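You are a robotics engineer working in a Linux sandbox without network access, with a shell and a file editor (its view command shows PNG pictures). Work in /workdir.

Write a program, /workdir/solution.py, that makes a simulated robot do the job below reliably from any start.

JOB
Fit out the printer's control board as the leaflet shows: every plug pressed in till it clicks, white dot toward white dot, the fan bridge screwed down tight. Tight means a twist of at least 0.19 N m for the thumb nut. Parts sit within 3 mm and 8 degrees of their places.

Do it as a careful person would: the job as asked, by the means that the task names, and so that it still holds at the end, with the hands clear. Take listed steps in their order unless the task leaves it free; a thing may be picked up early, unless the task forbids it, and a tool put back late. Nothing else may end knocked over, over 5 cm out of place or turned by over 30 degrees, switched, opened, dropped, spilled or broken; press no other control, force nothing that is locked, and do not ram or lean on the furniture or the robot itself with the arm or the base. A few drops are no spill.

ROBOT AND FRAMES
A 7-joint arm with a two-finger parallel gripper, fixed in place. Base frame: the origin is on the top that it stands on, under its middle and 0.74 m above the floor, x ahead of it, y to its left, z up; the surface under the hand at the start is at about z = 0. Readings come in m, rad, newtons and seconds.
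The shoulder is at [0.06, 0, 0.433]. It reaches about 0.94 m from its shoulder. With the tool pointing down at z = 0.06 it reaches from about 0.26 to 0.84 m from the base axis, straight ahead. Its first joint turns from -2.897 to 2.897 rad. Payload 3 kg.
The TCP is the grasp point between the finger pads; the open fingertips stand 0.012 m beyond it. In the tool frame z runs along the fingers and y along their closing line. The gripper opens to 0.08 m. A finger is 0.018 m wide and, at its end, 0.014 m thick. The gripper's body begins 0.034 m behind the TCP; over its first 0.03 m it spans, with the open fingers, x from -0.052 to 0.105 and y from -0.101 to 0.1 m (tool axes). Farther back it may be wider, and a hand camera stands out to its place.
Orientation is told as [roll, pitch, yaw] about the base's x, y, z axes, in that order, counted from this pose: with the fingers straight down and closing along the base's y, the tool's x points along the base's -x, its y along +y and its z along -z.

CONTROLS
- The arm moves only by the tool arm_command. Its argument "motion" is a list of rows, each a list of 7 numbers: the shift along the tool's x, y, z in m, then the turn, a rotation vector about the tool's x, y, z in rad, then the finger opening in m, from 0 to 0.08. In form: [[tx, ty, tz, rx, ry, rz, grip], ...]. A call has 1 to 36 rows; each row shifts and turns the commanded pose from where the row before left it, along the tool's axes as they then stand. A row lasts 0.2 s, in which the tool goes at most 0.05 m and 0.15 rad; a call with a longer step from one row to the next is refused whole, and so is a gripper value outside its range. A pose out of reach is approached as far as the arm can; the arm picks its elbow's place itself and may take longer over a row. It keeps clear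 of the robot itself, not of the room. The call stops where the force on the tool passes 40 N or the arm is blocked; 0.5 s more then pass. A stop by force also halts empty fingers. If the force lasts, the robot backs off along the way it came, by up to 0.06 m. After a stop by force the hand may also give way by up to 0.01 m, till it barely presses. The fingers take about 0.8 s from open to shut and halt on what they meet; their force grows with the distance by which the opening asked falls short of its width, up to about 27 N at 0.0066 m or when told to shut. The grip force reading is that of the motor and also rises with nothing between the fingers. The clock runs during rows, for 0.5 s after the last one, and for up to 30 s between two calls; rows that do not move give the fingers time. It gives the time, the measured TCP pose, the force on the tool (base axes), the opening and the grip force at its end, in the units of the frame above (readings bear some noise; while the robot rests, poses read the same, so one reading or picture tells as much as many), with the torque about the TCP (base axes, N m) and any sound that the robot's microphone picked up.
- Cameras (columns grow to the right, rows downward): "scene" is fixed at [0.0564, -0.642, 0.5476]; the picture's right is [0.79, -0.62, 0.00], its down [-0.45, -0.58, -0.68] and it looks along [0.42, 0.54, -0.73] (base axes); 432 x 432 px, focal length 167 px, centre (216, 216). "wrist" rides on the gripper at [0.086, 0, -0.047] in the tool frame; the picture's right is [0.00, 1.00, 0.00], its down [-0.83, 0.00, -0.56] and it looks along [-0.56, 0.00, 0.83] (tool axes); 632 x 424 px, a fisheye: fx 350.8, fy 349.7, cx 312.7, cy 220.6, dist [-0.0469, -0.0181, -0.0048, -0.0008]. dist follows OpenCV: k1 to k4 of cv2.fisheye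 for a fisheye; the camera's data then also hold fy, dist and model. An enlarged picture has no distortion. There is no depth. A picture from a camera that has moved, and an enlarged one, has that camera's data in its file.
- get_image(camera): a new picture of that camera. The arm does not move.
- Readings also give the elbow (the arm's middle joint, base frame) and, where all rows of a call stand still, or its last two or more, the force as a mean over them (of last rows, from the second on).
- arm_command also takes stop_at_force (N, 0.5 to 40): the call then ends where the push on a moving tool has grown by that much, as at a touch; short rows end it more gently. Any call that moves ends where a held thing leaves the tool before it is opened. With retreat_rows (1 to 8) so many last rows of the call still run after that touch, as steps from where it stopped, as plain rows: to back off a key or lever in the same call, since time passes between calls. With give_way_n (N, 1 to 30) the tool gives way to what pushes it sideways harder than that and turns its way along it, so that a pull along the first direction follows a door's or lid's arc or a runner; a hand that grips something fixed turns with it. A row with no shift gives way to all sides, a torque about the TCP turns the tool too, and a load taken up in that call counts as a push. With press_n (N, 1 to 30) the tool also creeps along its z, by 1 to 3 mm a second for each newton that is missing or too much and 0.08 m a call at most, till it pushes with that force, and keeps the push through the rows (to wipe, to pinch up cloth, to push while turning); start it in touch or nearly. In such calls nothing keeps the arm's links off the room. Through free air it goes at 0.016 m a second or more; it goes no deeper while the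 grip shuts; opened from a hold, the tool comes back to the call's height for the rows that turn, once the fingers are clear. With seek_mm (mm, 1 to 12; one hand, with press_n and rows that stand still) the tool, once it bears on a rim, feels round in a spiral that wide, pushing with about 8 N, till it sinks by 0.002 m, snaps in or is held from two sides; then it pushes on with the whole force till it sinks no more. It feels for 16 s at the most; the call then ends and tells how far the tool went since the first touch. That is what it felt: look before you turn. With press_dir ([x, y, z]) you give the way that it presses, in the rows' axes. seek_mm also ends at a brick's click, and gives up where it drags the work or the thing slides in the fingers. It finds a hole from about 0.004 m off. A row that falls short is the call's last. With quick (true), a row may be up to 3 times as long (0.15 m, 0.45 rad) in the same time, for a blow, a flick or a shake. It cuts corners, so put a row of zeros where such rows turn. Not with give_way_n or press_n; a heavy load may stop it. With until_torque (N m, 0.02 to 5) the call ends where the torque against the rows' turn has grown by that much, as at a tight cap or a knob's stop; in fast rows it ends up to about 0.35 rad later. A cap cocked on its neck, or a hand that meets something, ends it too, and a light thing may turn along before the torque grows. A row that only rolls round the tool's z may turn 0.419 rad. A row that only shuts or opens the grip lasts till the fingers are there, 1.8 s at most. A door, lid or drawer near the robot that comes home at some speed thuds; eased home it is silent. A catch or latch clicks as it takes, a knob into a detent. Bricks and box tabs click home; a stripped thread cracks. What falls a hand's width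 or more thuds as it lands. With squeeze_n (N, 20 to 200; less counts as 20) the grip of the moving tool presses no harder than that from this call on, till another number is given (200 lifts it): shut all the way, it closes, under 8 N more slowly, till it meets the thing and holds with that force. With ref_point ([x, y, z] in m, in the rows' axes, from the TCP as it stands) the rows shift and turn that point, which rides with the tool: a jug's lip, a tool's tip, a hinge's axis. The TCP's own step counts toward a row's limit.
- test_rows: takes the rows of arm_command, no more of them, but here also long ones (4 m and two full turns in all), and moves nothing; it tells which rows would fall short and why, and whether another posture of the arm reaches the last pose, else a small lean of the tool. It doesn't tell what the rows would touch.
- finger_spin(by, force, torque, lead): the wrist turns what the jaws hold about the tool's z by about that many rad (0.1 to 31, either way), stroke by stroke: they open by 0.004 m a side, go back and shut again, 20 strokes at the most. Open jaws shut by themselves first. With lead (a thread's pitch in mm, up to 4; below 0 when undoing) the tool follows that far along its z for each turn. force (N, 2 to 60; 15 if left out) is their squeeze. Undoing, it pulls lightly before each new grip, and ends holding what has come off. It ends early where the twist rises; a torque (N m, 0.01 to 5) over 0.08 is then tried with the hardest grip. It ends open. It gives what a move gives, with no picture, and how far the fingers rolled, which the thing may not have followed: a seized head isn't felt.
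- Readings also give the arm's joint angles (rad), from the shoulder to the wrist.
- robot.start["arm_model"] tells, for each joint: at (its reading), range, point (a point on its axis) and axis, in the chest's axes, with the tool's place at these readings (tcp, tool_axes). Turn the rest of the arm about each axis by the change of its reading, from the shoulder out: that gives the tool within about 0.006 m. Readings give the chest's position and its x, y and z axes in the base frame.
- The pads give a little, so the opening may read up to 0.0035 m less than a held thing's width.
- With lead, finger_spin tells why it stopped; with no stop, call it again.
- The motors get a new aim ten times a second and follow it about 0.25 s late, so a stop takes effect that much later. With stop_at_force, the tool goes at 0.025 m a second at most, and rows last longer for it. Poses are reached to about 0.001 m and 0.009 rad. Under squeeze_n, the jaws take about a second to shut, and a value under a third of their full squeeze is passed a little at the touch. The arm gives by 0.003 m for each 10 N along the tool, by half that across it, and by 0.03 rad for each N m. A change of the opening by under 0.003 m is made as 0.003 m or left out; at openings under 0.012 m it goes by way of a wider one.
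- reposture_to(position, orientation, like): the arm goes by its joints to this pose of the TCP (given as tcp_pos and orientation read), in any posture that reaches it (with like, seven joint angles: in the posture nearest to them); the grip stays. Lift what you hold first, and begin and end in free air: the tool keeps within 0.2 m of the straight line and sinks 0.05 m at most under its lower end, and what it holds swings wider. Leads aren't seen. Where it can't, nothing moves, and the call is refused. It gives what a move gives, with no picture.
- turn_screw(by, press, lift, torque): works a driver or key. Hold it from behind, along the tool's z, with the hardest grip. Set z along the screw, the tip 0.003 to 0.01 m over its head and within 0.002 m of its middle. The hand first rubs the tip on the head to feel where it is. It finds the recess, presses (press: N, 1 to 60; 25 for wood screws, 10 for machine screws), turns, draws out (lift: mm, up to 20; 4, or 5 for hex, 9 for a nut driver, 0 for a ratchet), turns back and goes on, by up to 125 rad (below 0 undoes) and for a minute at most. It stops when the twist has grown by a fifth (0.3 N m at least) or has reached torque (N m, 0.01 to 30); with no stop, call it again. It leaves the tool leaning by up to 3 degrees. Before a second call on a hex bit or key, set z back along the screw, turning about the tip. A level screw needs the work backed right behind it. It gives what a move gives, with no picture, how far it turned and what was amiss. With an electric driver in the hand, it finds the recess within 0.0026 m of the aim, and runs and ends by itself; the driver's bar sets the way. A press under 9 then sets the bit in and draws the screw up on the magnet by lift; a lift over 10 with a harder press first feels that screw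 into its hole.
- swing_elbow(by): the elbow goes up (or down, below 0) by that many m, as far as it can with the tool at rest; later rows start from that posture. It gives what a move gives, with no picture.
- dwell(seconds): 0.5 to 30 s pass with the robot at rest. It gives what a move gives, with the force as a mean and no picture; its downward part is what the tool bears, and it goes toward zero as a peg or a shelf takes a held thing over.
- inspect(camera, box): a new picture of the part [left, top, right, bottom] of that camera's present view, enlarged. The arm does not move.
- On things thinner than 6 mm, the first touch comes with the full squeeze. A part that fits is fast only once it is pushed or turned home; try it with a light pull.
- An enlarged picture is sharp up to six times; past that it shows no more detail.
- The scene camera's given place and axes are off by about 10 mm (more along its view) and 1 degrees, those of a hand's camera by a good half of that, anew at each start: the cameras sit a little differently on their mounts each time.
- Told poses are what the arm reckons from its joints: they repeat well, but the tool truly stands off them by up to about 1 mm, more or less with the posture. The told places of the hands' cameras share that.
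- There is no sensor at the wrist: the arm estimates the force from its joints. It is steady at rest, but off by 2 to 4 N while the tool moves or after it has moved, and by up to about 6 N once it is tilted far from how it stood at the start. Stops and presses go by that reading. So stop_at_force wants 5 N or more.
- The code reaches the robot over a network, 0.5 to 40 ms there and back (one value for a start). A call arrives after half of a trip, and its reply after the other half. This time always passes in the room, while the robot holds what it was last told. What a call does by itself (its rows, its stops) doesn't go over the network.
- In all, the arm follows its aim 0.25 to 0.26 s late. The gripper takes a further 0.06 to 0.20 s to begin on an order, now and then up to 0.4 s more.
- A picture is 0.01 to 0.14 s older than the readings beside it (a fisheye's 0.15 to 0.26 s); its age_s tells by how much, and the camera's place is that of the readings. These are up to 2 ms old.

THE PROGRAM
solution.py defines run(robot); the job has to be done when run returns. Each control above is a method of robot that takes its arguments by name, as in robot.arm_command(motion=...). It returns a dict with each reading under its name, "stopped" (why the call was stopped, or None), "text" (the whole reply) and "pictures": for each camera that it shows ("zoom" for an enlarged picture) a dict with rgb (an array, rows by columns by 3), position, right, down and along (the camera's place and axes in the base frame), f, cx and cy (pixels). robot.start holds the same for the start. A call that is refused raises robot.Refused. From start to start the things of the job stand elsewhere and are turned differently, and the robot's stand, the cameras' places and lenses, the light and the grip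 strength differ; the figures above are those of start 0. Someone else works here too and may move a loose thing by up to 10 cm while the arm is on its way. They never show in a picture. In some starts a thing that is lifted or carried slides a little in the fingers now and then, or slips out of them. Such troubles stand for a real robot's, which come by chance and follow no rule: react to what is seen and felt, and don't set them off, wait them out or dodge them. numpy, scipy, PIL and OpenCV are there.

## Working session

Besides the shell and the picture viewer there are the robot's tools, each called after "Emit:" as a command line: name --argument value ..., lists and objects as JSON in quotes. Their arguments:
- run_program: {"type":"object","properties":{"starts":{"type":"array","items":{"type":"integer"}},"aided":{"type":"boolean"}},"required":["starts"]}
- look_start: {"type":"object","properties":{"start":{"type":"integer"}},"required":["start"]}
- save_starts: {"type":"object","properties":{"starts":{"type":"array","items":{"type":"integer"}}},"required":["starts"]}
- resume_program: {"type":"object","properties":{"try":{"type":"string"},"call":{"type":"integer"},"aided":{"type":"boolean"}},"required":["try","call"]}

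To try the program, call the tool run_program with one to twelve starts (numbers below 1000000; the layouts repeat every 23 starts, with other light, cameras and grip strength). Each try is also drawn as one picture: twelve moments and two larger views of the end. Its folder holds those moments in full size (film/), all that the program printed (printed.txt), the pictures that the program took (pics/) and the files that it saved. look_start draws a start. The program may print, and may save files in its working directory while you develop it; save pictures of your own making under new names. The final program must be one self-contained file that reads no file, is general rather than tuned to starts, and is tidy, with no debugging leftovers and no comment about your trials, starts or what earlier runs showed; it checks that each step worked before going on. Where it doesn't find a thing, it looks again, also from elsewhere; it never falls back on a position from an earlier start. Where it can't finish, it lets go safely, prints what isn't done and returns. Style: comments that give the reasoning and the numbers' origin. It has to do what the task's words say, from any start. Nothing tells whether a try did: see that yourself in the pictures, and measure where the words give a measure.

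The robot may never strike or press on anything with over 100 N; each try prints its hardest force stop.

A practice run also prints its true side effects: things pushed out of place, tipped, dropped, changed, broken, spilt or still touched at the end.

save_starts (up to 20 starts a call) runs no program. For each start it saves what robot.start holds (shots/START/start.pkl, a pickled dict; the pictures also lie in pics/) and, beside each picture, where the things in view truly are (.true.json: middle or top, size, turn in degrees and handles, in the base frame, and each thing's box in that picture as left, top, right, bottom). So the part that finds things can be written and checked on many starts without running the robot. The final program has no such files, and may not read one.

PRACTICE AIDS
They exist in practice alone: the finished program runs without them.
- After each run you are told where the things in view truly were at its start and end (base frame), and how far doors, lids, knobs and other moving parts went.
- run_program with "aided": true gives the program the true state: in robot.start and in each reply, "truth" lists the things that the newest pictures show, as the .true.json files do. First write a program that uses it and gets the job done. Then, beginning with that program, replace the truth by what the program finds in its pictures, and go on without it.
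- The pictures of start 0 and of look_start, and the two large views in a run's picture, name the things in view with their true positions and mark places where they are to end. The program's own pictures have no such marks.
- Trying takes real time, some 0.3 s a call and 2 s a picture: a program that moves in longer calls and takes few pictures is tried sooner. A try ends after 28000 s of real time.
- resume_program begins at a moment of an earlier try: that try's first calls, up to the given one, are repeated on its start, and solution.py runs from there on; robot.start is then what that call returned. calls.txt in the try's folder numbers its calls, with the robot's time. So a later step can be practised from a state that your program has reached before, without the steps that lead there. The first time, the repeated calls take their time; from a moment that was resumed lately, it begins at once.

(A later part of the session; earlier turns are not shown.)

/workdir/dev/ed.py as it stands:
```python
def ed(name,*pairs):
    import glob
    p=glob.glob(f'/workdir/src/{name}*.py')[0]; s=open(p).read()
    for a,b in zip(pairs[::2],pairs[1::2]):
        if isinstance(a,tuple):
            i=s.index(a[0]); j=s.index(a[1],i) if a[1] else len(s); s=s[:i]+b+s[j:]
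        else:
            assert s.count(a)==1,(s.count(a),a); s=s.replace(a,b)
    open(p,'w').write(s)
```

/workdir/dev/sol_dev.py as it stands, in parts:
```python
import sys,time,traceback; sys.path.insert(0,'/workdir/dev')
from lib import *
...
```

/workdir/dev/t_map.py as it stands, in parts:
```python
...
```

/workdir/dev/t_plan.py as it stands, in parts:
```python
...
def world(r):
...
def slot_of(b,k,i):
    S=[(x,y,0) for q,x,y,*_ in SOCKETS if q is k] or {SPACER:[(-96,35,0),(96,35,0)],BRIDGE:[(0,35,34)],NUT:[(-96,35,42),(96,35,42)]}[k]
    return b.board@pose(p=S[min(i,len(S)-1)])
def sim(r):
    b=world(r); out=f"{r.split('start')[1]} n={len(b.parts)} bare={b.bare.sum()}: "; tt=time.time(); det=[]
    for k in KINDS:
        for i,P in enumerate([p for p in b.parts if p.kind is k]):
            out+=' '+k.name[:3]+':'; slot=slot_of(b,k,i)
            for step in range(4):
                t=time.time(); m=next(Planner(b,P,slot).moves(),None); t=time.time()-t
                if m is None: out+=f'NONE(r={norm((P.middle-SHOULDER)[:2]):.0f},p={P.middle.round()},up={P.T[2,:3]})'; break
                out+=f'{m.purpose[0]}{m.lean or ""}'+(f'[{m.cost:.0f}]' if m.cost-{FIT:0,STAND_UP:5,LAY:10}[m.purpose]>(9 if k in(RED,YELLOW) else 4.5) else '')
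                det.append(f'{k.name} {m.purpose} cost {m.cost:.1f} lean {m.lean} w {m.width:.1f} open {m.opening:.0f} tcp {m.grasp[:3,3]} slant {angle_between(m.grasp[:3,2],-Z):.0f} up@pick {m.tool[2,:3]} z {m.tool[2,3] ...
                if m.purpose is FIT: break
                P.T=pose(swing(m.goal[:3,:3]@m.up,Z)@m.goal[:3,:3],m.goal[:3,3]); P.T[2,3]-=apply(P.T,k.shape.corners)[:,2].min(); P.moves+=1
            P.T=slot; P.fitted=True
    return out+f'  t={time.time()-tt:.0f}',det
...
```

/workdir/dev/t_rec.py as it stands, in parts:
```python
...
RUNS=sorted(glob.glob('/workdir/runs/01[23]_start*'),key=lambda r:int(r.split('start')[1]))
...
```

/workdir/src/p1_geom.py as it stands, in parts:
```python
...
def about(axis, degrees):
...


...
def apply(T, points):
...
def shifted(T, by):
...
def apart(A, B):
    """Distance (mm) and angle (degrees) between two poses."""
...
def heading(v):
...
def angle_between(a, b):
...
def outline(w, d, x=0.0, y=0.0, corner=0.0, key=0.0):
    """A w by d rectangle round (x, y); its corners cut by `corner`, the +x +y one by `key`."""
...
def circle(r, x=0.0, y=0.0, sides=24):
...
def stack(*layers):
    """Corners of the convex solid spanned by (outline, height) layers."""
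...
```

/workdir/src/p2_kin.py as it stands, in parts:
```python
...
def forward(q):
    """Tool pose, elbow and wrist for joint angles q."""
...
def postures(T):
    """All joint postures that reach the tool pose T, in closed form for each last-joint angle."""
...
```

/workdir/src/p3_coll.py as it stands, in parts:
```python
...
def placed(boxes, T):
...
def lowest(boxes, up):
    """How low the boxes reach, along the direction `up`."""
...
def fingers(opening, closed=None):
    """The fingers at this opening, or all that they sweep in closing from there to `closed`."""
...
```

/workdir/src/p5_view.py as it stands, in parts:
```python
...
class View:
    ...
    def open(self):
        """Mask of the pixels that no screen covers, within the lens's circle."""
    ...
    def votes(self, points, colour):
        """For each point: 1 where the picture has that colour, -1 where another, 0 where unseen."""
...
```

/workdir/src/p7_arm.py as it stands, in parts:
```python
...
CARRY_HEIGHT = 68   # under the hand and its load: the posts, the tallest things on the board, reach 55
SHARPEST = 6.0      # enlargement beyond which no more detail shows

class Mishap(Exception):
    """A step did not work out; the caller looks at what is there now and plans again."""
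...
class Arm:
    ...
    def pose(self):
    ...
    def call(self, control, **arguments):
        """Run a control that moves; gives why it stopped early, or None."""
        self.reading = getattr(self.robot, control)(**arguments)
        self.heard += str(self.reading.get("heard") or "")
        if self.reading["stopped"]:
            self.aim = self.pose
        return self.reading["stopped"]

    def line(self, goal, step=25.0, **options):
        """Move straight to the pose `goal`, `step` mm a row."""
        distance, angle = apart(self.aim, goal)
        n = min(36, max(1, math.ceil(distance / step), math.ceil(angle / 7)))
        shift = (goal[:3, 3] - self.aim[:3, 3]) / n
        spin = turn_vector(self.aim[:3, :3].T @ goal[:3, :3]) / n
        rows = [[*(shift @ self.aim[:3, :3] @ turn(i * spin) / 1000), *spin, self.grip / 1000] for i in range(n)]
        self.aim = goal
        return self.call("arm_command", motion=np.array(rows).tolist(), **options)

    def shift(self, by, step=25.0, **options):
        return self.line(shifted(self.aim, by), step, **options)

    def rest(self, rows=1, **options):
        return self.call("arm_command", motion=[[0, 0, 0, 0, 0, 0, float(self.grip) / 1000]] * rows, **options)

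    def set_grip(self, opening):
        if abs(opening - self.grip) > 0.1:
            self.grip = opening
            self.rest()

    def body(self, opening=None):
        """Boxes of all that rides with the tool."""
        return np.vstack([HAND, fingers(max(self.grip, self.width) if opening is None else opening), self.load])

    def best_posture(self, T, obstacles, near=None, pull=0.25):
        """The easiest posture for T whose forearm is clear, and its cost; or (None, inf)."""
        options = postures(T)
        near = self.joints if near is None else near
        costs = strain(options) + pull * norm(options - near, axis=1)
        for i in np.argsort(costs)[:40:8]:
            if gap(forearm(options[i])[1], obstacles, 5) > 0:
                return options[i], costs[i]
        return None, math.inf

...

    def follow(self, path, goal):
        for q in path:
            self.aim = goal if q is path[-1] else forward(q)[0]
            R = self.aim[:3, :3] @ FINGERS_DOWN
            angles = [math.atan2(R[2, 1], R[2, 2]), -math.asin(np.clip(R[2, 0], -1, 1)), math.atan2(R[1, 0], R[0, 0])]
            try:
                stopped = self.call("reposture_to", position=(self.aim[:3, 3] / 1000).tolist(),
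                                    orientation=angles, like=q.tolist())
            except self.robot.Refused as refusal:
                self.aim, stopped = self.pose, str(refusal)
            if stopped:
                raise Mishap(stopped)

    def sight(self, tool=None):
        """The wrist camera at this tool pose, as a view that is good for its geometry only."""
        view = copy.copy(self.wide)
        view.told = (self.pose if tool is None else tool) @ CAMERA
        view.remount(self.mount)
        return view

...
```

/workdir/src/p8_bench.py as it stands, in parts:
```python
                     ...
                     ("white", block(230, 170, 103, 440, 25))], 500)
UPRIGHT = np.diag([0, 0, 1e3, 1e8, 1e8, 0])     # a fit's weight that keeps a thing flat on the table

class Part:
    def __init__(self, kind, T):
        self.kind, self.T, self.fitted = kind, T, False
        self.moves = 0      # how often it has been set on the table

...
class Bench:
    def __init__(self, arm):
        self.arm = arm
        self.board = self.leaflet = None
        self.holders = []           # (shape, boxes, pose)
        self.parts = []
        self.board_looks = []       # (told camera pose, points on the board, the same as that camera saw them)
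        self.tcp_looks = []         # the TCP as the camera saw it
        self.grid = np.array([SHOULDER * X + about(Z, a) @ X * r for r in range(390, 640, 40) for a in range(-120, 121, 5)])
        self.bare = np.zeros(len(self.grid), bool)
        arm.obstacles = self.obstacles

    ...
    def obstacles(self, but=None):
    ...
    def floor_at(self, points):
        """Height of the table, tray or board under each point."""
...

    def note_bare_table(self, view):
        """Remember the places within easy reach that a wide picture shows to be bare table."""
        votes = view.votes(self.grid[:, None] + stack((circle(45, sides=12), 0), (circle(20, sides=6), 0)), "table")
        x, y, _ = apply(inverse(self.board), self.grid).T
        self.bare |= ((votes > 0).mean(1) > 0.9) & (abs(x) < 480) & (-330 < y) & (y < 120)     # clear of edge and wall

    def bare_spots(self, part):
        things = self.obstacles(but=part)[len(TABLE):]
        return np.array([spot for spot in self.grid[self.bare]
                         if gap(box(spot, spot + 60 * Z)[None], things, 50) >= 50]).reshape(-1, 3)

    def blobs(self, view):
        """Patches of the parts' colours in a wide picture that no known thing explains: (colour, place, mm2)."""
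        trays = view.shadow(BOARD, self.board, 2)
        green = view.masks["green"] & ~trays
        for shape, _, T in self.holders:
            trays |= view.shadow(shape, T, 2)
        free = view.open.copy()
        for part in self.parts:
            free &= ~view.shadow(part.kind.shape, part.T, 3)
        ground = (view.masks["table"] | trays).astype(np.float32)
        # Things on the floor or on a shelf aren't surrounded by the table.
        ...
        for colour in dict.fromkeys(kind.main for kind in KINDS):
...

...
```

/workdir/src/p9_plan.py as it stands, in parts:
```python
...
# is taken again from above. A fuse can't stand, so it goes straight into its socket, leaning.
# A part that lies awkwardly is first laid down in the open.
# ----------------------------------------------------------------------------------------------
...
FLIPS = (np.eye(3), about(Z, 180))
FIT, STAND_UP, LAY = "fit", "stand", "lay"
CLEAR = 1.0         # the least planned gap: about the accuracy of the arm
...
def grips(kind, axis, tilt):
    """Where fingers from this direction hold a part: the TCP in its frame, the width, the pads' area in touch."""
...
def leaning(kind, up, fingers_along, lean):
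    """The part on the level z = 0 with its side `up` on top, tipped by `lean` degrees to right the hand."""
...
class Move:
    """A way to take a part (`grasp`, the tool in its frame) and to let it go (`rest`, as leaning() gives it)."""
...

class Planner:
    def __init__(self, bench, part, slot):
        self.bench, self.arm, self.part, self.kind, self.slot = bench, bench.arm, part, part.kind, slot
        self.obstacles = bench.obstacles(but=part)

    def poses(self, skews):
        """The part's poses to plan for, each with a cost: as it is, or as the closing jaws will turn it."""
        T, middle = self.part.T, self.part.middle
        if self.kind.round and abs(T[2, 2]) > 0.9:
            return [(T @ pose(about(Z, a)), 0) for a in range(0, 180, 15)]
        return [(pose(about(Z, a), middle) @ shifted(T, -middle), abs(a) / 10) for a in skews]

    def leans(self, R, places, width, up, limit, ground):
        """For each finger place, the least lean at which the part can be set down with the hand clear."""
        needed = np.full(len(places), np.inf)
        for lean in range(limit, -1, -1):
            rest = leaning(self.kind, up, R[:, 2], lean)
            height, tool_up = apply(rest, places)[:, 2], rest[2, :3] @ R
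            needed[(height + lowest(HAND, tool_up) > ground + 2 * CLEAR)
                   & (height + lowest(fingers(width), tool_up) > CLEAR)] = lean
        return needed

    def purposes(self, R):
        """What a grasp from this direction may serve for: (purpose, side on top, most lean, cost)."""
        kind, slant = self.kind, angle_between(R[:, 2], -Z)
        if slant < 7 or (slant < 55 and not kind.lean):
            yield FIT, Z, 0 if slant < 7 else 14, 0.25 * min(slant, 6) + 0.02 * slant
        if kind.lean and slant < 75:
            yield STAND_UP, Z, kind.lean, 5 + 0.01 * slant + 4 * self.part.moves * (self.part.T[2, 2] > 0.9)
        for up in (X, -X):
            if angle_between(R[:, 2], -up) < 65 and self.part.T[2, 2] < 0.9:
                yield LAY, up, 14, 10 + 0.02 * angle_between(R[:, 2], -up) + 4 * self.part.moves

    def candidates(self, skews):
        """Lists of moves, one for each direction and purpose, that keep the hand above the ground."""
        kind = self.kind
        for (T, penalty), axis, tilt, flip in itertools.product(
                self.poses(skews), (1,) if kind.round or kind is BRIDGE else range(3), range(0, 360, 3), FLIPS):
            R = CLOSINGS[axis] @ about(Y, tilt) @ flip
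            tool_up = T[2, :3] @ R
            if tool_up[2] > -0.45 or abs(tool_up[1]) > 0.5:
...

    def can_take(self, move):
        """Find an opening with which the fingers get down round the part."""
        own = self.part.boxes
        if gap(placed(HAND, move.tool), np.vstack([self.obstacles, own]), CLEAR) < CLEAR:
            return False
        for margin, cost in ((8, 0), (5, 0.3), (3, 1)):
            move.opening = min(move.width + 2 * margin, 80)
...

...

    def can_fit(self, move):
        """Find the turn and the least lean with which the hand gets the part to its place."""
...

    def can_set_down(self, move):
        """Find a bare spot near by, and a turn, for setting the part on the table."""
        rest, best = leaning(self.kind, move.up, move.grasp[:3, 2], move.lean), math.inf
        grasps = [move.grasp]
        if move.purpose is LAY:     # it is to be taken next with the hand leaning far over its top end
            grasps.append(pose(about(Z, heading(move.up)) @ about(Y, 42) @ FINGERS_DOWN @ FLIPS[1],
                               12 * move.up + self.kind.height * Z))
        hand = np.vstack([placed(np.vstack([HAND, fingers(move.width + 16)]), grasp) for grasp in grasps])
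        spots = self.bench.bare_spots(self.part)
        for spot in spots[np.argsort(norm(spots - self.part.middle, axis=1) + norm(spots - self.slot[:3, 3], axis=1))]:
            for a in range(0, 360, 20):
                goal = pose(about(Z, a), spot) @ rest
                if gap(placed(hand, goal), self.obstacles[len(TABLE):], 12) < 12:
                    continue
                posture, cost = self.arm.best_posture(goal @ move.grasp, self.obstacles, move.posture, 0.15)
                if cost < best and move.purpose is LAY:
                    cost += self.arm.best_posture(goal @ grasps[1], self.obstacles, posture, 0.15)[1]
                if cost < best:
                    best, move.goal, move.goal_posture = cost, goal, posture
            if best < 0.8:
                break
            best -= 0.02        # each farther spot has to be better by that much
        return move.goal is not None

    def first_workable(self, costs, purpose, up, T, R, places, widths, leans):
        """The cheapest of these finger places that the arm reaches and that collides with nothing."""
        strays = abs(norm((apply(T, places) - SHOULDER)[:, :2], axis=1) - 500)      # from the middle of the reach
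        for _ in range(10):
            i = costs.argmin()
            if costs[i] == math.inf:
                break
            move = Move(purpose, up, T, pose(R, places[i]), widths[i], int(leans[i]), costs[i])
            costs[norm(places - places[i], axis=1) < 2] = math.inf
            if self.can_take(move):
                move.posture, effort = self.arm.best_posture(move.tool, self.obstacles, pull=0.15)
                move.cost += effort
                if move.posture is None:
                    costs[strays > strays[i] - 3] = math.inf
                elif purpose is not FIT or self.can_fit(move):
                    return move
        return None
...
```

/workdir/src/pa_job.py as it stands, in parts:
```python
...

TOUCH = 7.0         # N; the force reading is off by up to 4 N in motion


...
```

```bash
cd /workdir/dev; cat > /tmp/e1.py <<'E'
import sys; sys.path.insert(0,'/workdir/dev')
from ed import ed
# ---------------- arm
ed('p7',
'''        if self.reading["stopped"]:
            self.aim = self.pose
        return self.reading["stopped"]
''','''        stopped = self.reading["stopped"]
        if stopped:
            self.aim = self.pose
            if "left the tool" in stopped:
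                raise Mishap(stopped)
        return stopped
''',
'''        self.reading = getattr(self.robot, control)(**arguments)
''','''        try:
            self.reading = getattr(self.robot, control)(**arguments)
        except self.robot.Refused as refusal:
            self.aim = self.pose
            raise Mishap(f"refused: {refusal}") from None
''',
('''        self.aim = goal
        return self.call("arm_command"''','    def rest('),
'''        self.aim = goal
        stopped = self.call("arm_command", motion=np.array(rows).tolist(), **options)
        if apart(self.pose, self.aim)[0] > 4 + 0.35 * norm(self.force):     # the arm gives by 0.3 mm a newton
            self.aim, stopped = self.pose, "the arm fell short"
        return stopped

    def shift(self, by, step=25.0, **options):
        return self.line(shifted(self.aim, by), step, **options)

    def feel(self, goal, step=4.0):
        """Move to `goal`, or till something is touched; gives the height left. A stop is tried twice."""
        for _ in range(2):
            if not self.line(goal, step, stop_at_force=TOUCH) or self.pose[2, 3] < goal[2, 3] + 4:
                break
            step = min(step, 2.0)
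        return self.pose[2, 3] - goal[2, 3]

    def press(self, force, **options):
        """Press straight down with that force for two seconds."""
        self.rest(10, press_n=force, press_dir=(-self.aim[2, :3]).tolist(), **options)
        self.aim = self.pose

    def over(self, tool):
        """The pose straight over `tool` at which the hand and its load pass over all parts."""
        return shifted(tool, max(CARRY_HEIGHT - lowest(placed(self.body(), tool), Z), 12) * Z)

''',
'SHARPEST = ','TOUCH = 7.0         # N; the force reading is off by up to 4 N in motion\nSHARPEST = ',
('    def follow(','    def sight('),
'''    def follow(self, path, goal):
        """Go through these postures to `goal`. A load goes in short legs, which are slower."""
        stops = [self.joints]
        for q in path:
            n = math.ceil(apart(forward(stops[-1])[0], forward(q)[0])[0] / 75 + 0.01) if len(self.load) else 1
            stops += list(np.linspace(stops[-1], q, n + 1)[1:])
        for q in stops[1:]:
            self.aim = goal if q is stops[-1] else forward(q)[0]
            R = self.aim[:3, :3] @ FINGERS_DOWN
            angles = [math.atan2(R[2, 1], R[2, 2]), -math.asin(np.clip(R[2, 0], -1, 1)), math.atan2(R[1, 0], R[0, 0])]
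            stopped = self.call("reposture_to", position=(self.aim[:3, 3] / 1000).tolist(), orientation=angles, like=q.tolist())
            if stopped:
                raise Mishap(stopped)

''')
# ---------------- planner
ed('p9',
'# A part that lies awkwardly is first laid down in the open.','# A part that lies awkwardly is first laid down in the open, or just shifted there with any grip.',
'FIT, STAND_UP, LAY = "fit", "stand", "lay"','FIT, STAND_UP, LAY, SHIFT = "fit", "stand", "lay", "shift"',
('class Planner:','    def can_take('),
'''class Planner:
    """Plans the next move of a part toward the pose `slot`, or with `aside` out of the way."""

    def __init__(self, bench, part, slot, aside=False):
        self.bench, self.arm, self.part, self.kind = bench, bench.arm, part, part.kind
        self.slot, self.aside = slot, aside
        self.obstacles = bench.obstacles(but=part)

    def square_grips(self):
        """Grips on two opposite faces: (the part's pose, the tool's axes and places in it, widths, costs)."""
        kind, T = self.kind, self.part.T
        poses = [T @ pose(about(Z, a)) for a in range(0, 180, 15)] if kind.round and abs(T[2, 2]) > 0.9 else [T]
        axes = (1,) if kind.round or kind is BRIDGE else range(3)
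        for T, axis, tilt, flip in itertools.product(poses, axes, range(0, 360, 3), FLIPS):
            R = CLOSINGS[axis] @ about(Y, tilt) @ flip
            tool_up = T[2, :3] @ R
            if tool_up[2] < -0.45 and abs(tool_up[1]) < 0.5:
                places, widths, areas = grips(kind, axis, tilt)
                # A firm hold is wanted, about the middle of the pads and no deeper than it need be.
                beside, _, ahead = ((kind.shape.middle - places) @ R).T
                yield T, R, places, widths, 60 / areas + 0.02 * abs(beside) - 0.02 * ahead

    def rough_grips(self):
        """Level grips round the part's middle at any angle to its faces, like square_grips()."""
        shape, T = self.kind.shape, self.part.T
        offsets = np.array([(u, 0, w) for u in range(-8, 9, 2) for w in range(-12, 3, 2)], float)
        for yaw, pitch in itertools.product(range(0, 360, 12), range(-48, 49, 12)):
            R = T[:3, :3].T @ about(Z, yaw) @ about(Y, pitch) @ FINGERS_DOWN
            across = (shape.corners - shape.middle) @ R[:, 1]
            places = shape.middle + (offsets + (across.min() + across.max()) / 2 * Y) @ R.T
            costs = 0.3 * np.ptp(across) + 0.03 * offsets[:, 0] ** 2 + 0.03 * (offsets[:, 2] + 3) ** 2
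            if np.ptp(across) < 60:
                yield T, R, places, np.full(len(places), np.ptp(across)), costs

    def leans(self, purpose, up, limit, R, places, width):
        """For each finger place, the least lean at which the part can be set down with the hand clear."""
        ground = -self.slot[2, 3] if purpose is FIT else 0
        spare = 5.3 if purpose is FIT and self.kind is NUT else CLEAR     # so that turning fingers pass over the fans
        needed = np.full(len(places), np.inf)
        for lean in range(limit, -1, -1):
            rest = leaning(self.kind, up, R[:, 2], lean)
            height, tool_up = apply(rest, places)[:, 2], rest[2, :3] @ R
            needed[(height + lowest(HAND, tool_up) > ground + 2 * CLEAR)
                   & (height + lowest(fingers(width), tool_up) > spare)] = lean
        return needed

    def purposes(self, R):
        """What a square grip from this direction may serve for: (purpose, side on top, most lean, cost)."""
        kind, slant, moves = self.kind, angle_between(R[:, 2], -Z), self.part.moves
        upright = self.part.T[2, 2] > 0.9
        if not self.aside and (slant < 7 or (slant < 55 and not kind.lean)):
            yield FIT, Z, 0 if slant < 7 else 14, 0.25 * min(slant, 6) + 0.02 * slant
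        if kind.lean and slant < 75:
            yield STAND_UP, Z, kind.lean, 5 + 0.01 * slant + 4 * moves * upright
        for up in (X, -X):
            if angle_between(R[:, 2], -up) < 65 and not upright and kind is not BRIDGE:
                yield LAY, up, 14, 10 + 0.02 * angle_between(R[:, 2], -up) + 4 * moves

    def candidates(self):
        """Lists of moves, one for each direction and purpose, that keep the hand above the ground."""
        shift = [(SHIFT, self.part.T[2, :3], 14, 9 + 5 * self.part.moves)]
        uses = [(grip, self.purposes(grip[1])) for grip in self.square_grips()] + [(grip, shift) for grip in self.rough_grips()]
        for (T, R, places, widths, costs), purposes in uses:
            tcps = apply(T, places)
            tips = tcps[:, None] + stack((outline(2 * FINGER_HALF, widths.max(initial=0) + 30), TIP)) @ (T[:3, :3] @ R).T
            free = ((tips[..., 2] - self.bench.floor_at(tips)).min(1) > CLEAR) & (tcps[:, 2] + lowest(HAND, T[2, :3] @ R) > CLEAR)
            if free.any():
                failures = sum(norm(tool[:3, 3] - self.part.middle) < 25 and apart(tool, T @ pose(R))[1] < 20
                               for tool in self.bench.failed_grips)
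                for purpose, up, limit, cost in purposes:
                    yield costs[free] + cost + 3 * failures, (purpose, up, limit, T, R, places[free], widths[free])

''',
'''        if gap(placed(HAND, move.tool), np.vstack([self.obstacles, own]), CLEAR) < CLEAR:
            return False
''','''        for h in (0, 30, 60):       # the robot's plate and the leaflet overhang the table
            if gap(placed(HAND, shifted(move.tool, h * Z)), np.vstack([self.obstacles, own]), CLEAR) < CLEAR:
                return False
''',
('    def can_set_down(',None),
'''    def can_set_down(self, move):
        """Find a bare spot near by, and a turn, for setting the part on the table."""
        rest, best = leaning(self.kind, move.up, move.grasp[:3, 2], move.lean), math.inf
        grasps = [move.grasp]
        if move.purpose is LAY:     # it is to be taken next with the hand leaning far over its top end
            grasps.append(pose(about(Z, heading(move.up)) @ about(Y, 42) @ FINGERS_DOWN @ FLIPS[1],
                               12 * move.up + self.kind.height * Z))
        hand = np.vstack([self.kind.boxes, *[placed(np.vstack([HAND, fingers(move.width + 16)]), grasp) for grasp in grasps]])
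        for spot in self.bench.bare_spots(self.part, self.slot[:3, 3], 130 * self.aside):
            for a in range(0, 360, 20):
                goal = pose(about(Z, a), spot) @ rest
                if gap(placed(hand, goal), self.obstacles[len(TABLE):], 10) < 10:
                    continue
                posture, cost = self.arm.best_posture(goal @ move.grasp, self.obstacles, move.posture, 0.15)
                if cost < best and move.purpose is LAY:
                    cost += self.arm.best_posture(goal @ grasps[1], self.obstacles, posture, 0.15)[1]
                if cost < best:
                    best, move.goal, move.goal_posture = cost, goal, posture
            if best < 0.8:
                break
            best -= 0.04        # each farther spot has to be better by that much
        return move.goal is not None

    def first_workable(self, costs, purpose, up, limit, T, R, places, widths):
        """The cheapest of these finger places that the arm reaches and that collides with nothing."""
        leans = self.leans(purpose, up, limit, R, places, widths.max())
        costs = costs + 3 * (leans / (limit + 1)) ** 2
        strays = abs(norm((apply(T, places) - SHOULDER)[:, :2], axis=1) - 500)      # from the middle of the reach
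        for _ in range(10):
            i = costs.argmin()
            if costs[i] == math.inf:
                break
            move = Move(purpose, up, T, pose(R, places[i]), widths[i], int(leans[i]), costs[i])
            costs[norm(places - places[i], axis=1) < 2.5] = math.inf
            if self.can_take(move):
                move.posture, effort = self.arm.best_posture(move.tool, self.obstacles, pull=0.15)
                move.cost += effort
                if move.posture is None:
                    costs[strays > strays[i] - 3] = math.inf
                elif purpose is not FIT or self.can_fit(move):
                    return move
        return None

    def moves(self):
        """Workable moves, the best first."""
        found = []
        for costs, details in sorted(self.candidates(), key=lambda item: item[0].min()) + [(None, None)]:
            found.sort(key=lambda move: move.cost)
            while found and (costs is None or found[0].cost < costs.min() + 0.5):
                move = found.pop(0)
                if move.purpose is FIT or self.can_set_down(move):
                    yield move
            move = costs is not None and self.first_workable(costs, *details)
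            found += [move] if move else []

    def way_out(self, grasp, width):
        """A move that puts the part, held as it is, on the table: upright if it can be, else with the hand straight."""
        for purpose, up, limit in ((STAND_UP, Z, self.kind.lean), (SHIFT, -grasp[:3, 2], 0)):
            lean = self.leans(purpose, up, limit, grasp[:3, :3], grasp[None, :3, 3], width)[0]
            move = Move(purpose, up, self.part.T, grasp, width, min(lean, limit), 0)
            if (lean <= limit or purpose is SHIFT) and self.can_set_down(move):
                return move
        raise Mishap("there is no room to put the part down")
''')
# ---------------- bench
ed('p8',
'''    def __init__(self, kind, T):
        self.kind, self.T, self.fitted = kind, T, False
''','''    def __init__(self, kind, T, rating=1.0):
        self.kind, self.T, self.rating, self.fitted = kind, T, rating, False
''',
('        self.grid = ','        arm.obstacles ='),
'''        self.bare = np.zeros(len(WORK_AREA))    # how much bare table has been seen round each place
        self.failed_grips = []      # tool poses
''',
'UPRIGHT = ','''# Places in the board's frame that are well clear of the table's edge and of the wall.
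WORK_AREA = np.array([(x, y, -BOARD_TOP) for x in range(-440, 441, 20) for y in range(-320, 161, 20)])
UPRIGHT = ''',
('    def note_bare_table(','    def blobs('),
'''    def note_bare_table(self, view):
        """Remember the places that a wide picture shows to be bare table."""
        spots = apply(self.board, WORK_AREA)[:, None] + stack((circle(36, sides=12), 0), (circle(18, sides=6), 0))
        self.bare = np.maximum(self.bare, (view.votes(spots, "table") > 0).mean(1))

    def bare_spots(self, part, toward, least):
        """Free places in easy reach, at least that far from a part: first those that are on its way."""
        spots, things = apply(self.board, WORK_AREA) * [1, 1, 0], self.obstacles(but=part)[len(TABLE):]
        away, reach = norm(spots - part.middle, axis=1), norm((spots - SHOULDER)[:, :2], axis=1)
        costs = away + norm(spots - toward, axis=1) + 600 * (1 - self.bare) + 4 * np.maximum(abs(reach - 510) - 110, 0)
        costs[(away < least) | (abs(reach - 510) > 200)] = math.inf
        while np.isfinite(costs).any():
            spot = spots[costs.argmin()]
            costs[costs.argmin()] = math.inf
            # Room for the fingers all round it, and for the hand's body above.
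            if gap(np.array([box(spot, spot + 60 * Z, 42), box(spot + (-80, -80, 65), spot + (80, 80, 150))]), things, 1) > 0:
                costs[norm(spots - spot, axis=1) < 35] = math.inf
                yield spot

''')
E
python /tmp/e1.py; sed -i 's/^    b.grid=.*/    b.bare=np.zeros(len(WORK_AREA)); b.failed_grips=[]/; s/bare={b.bare.sum()}/bare={len(list(b.bare_spots(b.parts[0],X,0)))}/; s/{m.purpose\[0\]}/{"X" if m.purpose is SHIFT else m.purpose[0]}/; s/LAY:10}/LAY:10,SHIFT:14}/; s/(x,y,0) for q/(x,y,SEAT) for q/; s/35,42)/35,45)/g' t_plan.py; timeout 570 python t_plan.py 2>&1 | tee /tmp/plan_all.txt | sed 's/wir:f fir:f spa:f spa:f fan:f thu:f thu:f/../'
```

```text
0 n=18 bare=26:  blu:lsf blu:lsf blu:s2f blu:sf gol:l1sf gre:s2f gre:s2f gre:s2f red:lf4[9] yel:lf[9] rel:s1f ..  t=9
1 n=16 bare=37:  blu:s12[10]f blu:s1f blu:lsf blu:s6f gol:lsf gre:s2f gre:s2f gre:s3f yel:f3[14] rel:ls1f wir:Xf fir:f spa:f fan:f thu:f thu:f  t=8
2 n=15 bare=34:  blu:lsf blu:lsf gre:s4f gre:ls2f gre:s3f red:Xl3f4[9] yel:f9[10] rel:ls2f ..  t=6
3 n=19 bare=52:  blu:s6f blu:s6f blu:lsf blu:s4f gol:lsf gol:l1ss[13]s[17] gre:s3f gre:ls2f gre:s4f red:f12[10] yel:lf rel:s1f ..  t=8
4 n=15 bare=39:  blu:s2[10]f blu:lsf gol:Xl[15]sf gre:s1f gre:s1f red:lf4[9] yel:lf[9] rel:sss[13]f ..  t=7
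5 n=16 bare=44:  blu:lsf blu:l1sf blu:sf gol:s6f gre:ls2f gre:s1f gre:s3f red:f10[12] yel:lf[10] ..  t=6
6 n=18 bare=35:  blu:Xl4[18]sf blu:s4f blu:s4f blu:Xl7[16]sf gol:lsf gre:s5f gre:s9f gre:s3f red:X8lf4 yel:f4[11] rel:s4f ..  t=8
7 n=17 bare=32:  blu:s4f blu:l5sf blu:lsf blu:lsf gre:sf gre:NONE(r=824,p=[ 302. -788.   14.],up=[ 1. -0. -0.]) gre:s3f red:lf4[9] yel:lf[9] rel:ls1f wir:f[5] fir:f spa:f spa:f fan:f thu:f thu:f  t=8
8 n=17 bare=29:  blu:s4f blu:s9[10]f blu:lsf gol:lsf gre:s3f gre:s2f gre:ls2f red:lf4[9] yel:f[9] rel:s2f wir:f fir:f spa:f spa:sf fan:f thu:f thu:f  t=11
9 n=18 bare=35:  blu:lsf blu:lsf blu:s4[10]f blu:lsf gol:s4f gre:s8f gre:s6f gre:ls2f red:lf4[9] yel:f[13] rel:ls1f ..  t=8
10 n=18 bare=34:  blu:lsf blu:s5f blu:lsf blu:X[19]s4f gol:s5f gre:s5f gre:ls2f gre:s3f red:Xl[19]f4[9] yel:f6 rel:ls1f ..  t=9
11 n=17 bare=28:  blu:sf blu:s4f blu:lsf blu:s4f gol:s9f gre:s5f gre:s3f gre:s5f red:lf4[9] yel:lf[9] wir:f[7] fir:f spa:f spa:f fan:f thu:f thu:f  t=7
12 n=18 bare=40:  blu:s12[10]f blu:s10[10]f blu:lsf blu:s4f gol:lsf gre:s2f gre:ls2f gre:s5f red:f3[10] yel:lf[10] rel:s1f ..  t=7
13 n=18 bare=22:  blu:s1[10]f blu:lsf blu:l1sf blu:s4f gol:s11[10]f gre:s1f gre:s2f gre:s1f red:l3f4[10] yel:l3f[10] rel:s7f ..  t=7
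14 n=18 bare=40:  blu:lsf blu:lsf blu:lsf blu:l1sf gol:s4f gre:s1f gre:Xsf gre:s3f red:lf yel:lf[10] rel:s3f ..  t=9
15 n=16 bare=34:  blu:s6f blu:lsf blu:l4[15]sf gol:lsf gre:s2f gre:ls2f gre:ls2f red:f[14] yel:f5[9] rel:s2f wir:f fir:f spa:f spa:f fan:f thu:f  t=7
16 n=18 bare=40:  blu:s4f blu:s7f blu:sf blu:sf gol:s5f gre:l1s2f gre:ls2f gre:s4f red:lf[9] yel:l2f[10] rel:s1f wir:f fir:f spa:f spa:f fan:f thu:f thu:sf  t=11
17 n=18 bare=40:  blu:s4[11]f blu:s4f blu:s4f blu:s4f gol:lsf gre:s3f gre:Xsf gre:s3f red:Xlf[9] yel:l3f[10] rel:ls1f ..  t=8
18 n=16 bare=38:  blu:lsf blu:s6f blu:s4f gol:s4f gre:s[13]f gre:ls2f gre:NONE(r=843,p=[866. 246.  14.],up=[ 1. -0. -0.]) red:lf4[9] yel:l2f[9] wir:f[7] fir:f spa:f spa:f fan:f thu:f thu:f  t=8
19 n=15 bare=38:  blu:s6f blu:s1f gol:lsf gre:l1s2f gre:s2f gre:s1f red:f13[12] yel:Xlf[9] rel:l1s2f wir:f fir:f spa:f fan:f thu:f thu:f  t=6
20 n=16 bare=44:  blu:sf blu:s12[10]f blu:lsf gol:s6f gre:ls2f gre:NONE(r=219,p=[177. 185.   8.],up=[-0.01 -1.   -0.  ]) gre:s4f red:lf yel:lf[10] rel:s3f wir:f fir:f spa:f fan:f thu:f thu:f  t=6
21 n=18 bare=32:  blu:lsf blu:s4[11]f blu:s6f blu:s4f gol:s11f gre:s2f gre:ls2f gre:ls2f red:Xlf4 yel:lf rel:ls1f wir:f[6] fir:f spa:f spa:f fan:f thu:f thu:f  t=8
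22 n=16 bare=31:  blu:s4f blu:lsf blu:lsf gol:s1f gre:s8f gre:ls2f gre:s1f red:f4[11] yel:NONE(r=539,p=[588. 110.   6.],up=[-0.96  0.17 -0.23]) rel:ls2f wir:f fir:f spa:f spa:f fan:f thu:f  t=6
```

```bash
cd /workdir/dev; cat > t_none.py <<'E'
from t_plan import *
from collections import Counter
ims=[]
for L,p in ((7,(302,-788,14)),(18,(866,246,14)),(20,(177,185,8)),(22,(588,110,6))):
    b=world(RUNS[L]); P=min(b.parts,key=lambda q:norm(q.middle-p)); pl=Planner(b,P,slot_of(b,P.kind,0)); c=Counter()
    for costs,(purpose,up,limit,T,R,places,widths) in pl.candidates():
        le=pl.leans(purpose,up,limit,R,places,widths.max())
        for i in range(0,len(places),2):
            m=Move(purpose,up,T,pose(R,places[i]),widths[i],0,0)
            c[purpose,bool(np.isfinite(le[i])),pl.can_take(m),len(postures(m.tool))>0]+=1
    print(L,P.T[:3,2],sorted(c.items()))
    S=3; im=np.full((420,420,3),255,np.uint8)
    px=lambda q:(210+(q-P.middle)[:,:2]*[S,-S]).astype(np.int32)
    for r in b.obstacles()[1:]:
        cc=r[:3]+(np.array(list(itertools.product((-1,1),repeat=3)))*(r[12:15]+r[15]))@r[3:12].reshape(3,3).T
        cv2.polylines(im,[cv2.convexHull(px(cc))],True,(0,0,0),1)
    cv2.line(im,(210,210),tuple(map(int,px(SHOULDER[None])[0])),(0,0,255)); ims.append(im)
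cv2.imwrite('/workdir/pics/a.png',np.hstack(ims))
E
python t_none.py
```

```text
7 [-0.89  0.45 -0.  ] [(('lay', False, False, False), 1), (('lay', False, False, True), 1), (('lay', True, False, False), 4427), (('lay', True, False, True), 1994), (('lay', True, True, False), 2631), (('lay', True, True, True), 6), (('shift', True, False, False), 1522), (('shift', True, False, True), 280), (('shift', True, True, False), 598), (('stand', False, False, False), 332), (('stand', False, False, True), 685), (('stand', False, True, False), 100), (('stand', False, True, True), 6), (('stand', True, False, False), 6), (('stand', True, False, True), 610)]
18 [-0.79  0.62 -0.  ] [(('lay', False, False, False), 18), (('lay', False, True, False), 8), (('lay', True, False, False), 3857), (('lay', True, False, True), 365), (('lay', True, True, False), 5228), (('shift', False, False, False), 18), (('shift', True, False, False), 1127), (('shift', True, False, True), 123), (('shift', True, True, False), 1301), (('stand', False, False, False), 981), (('stand', False, True, False), 192), (('stand', True, False, False), 658), (('stand', True, True, False), 2)]
20 [ 0.46 -0.89 -0.  ] [(('lay', False, False, True), 860), (('lay', True, False, True), 237), (('shift', True, False, False), 27), (('shift', True, False, True), 1057), (('stand', False, False, True), 410), (('stand', True, False, True), 191)]
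22 [ 0.46 -0.85 -0.23] [(('fit', False, False, True), 1), (('lay', False, False, True), 2), (('lay', True, False, True), 118), (('lay', True, True, True), 4), (('shift', False, False, True), 2), (('shift', True, False, True), 222)]
```

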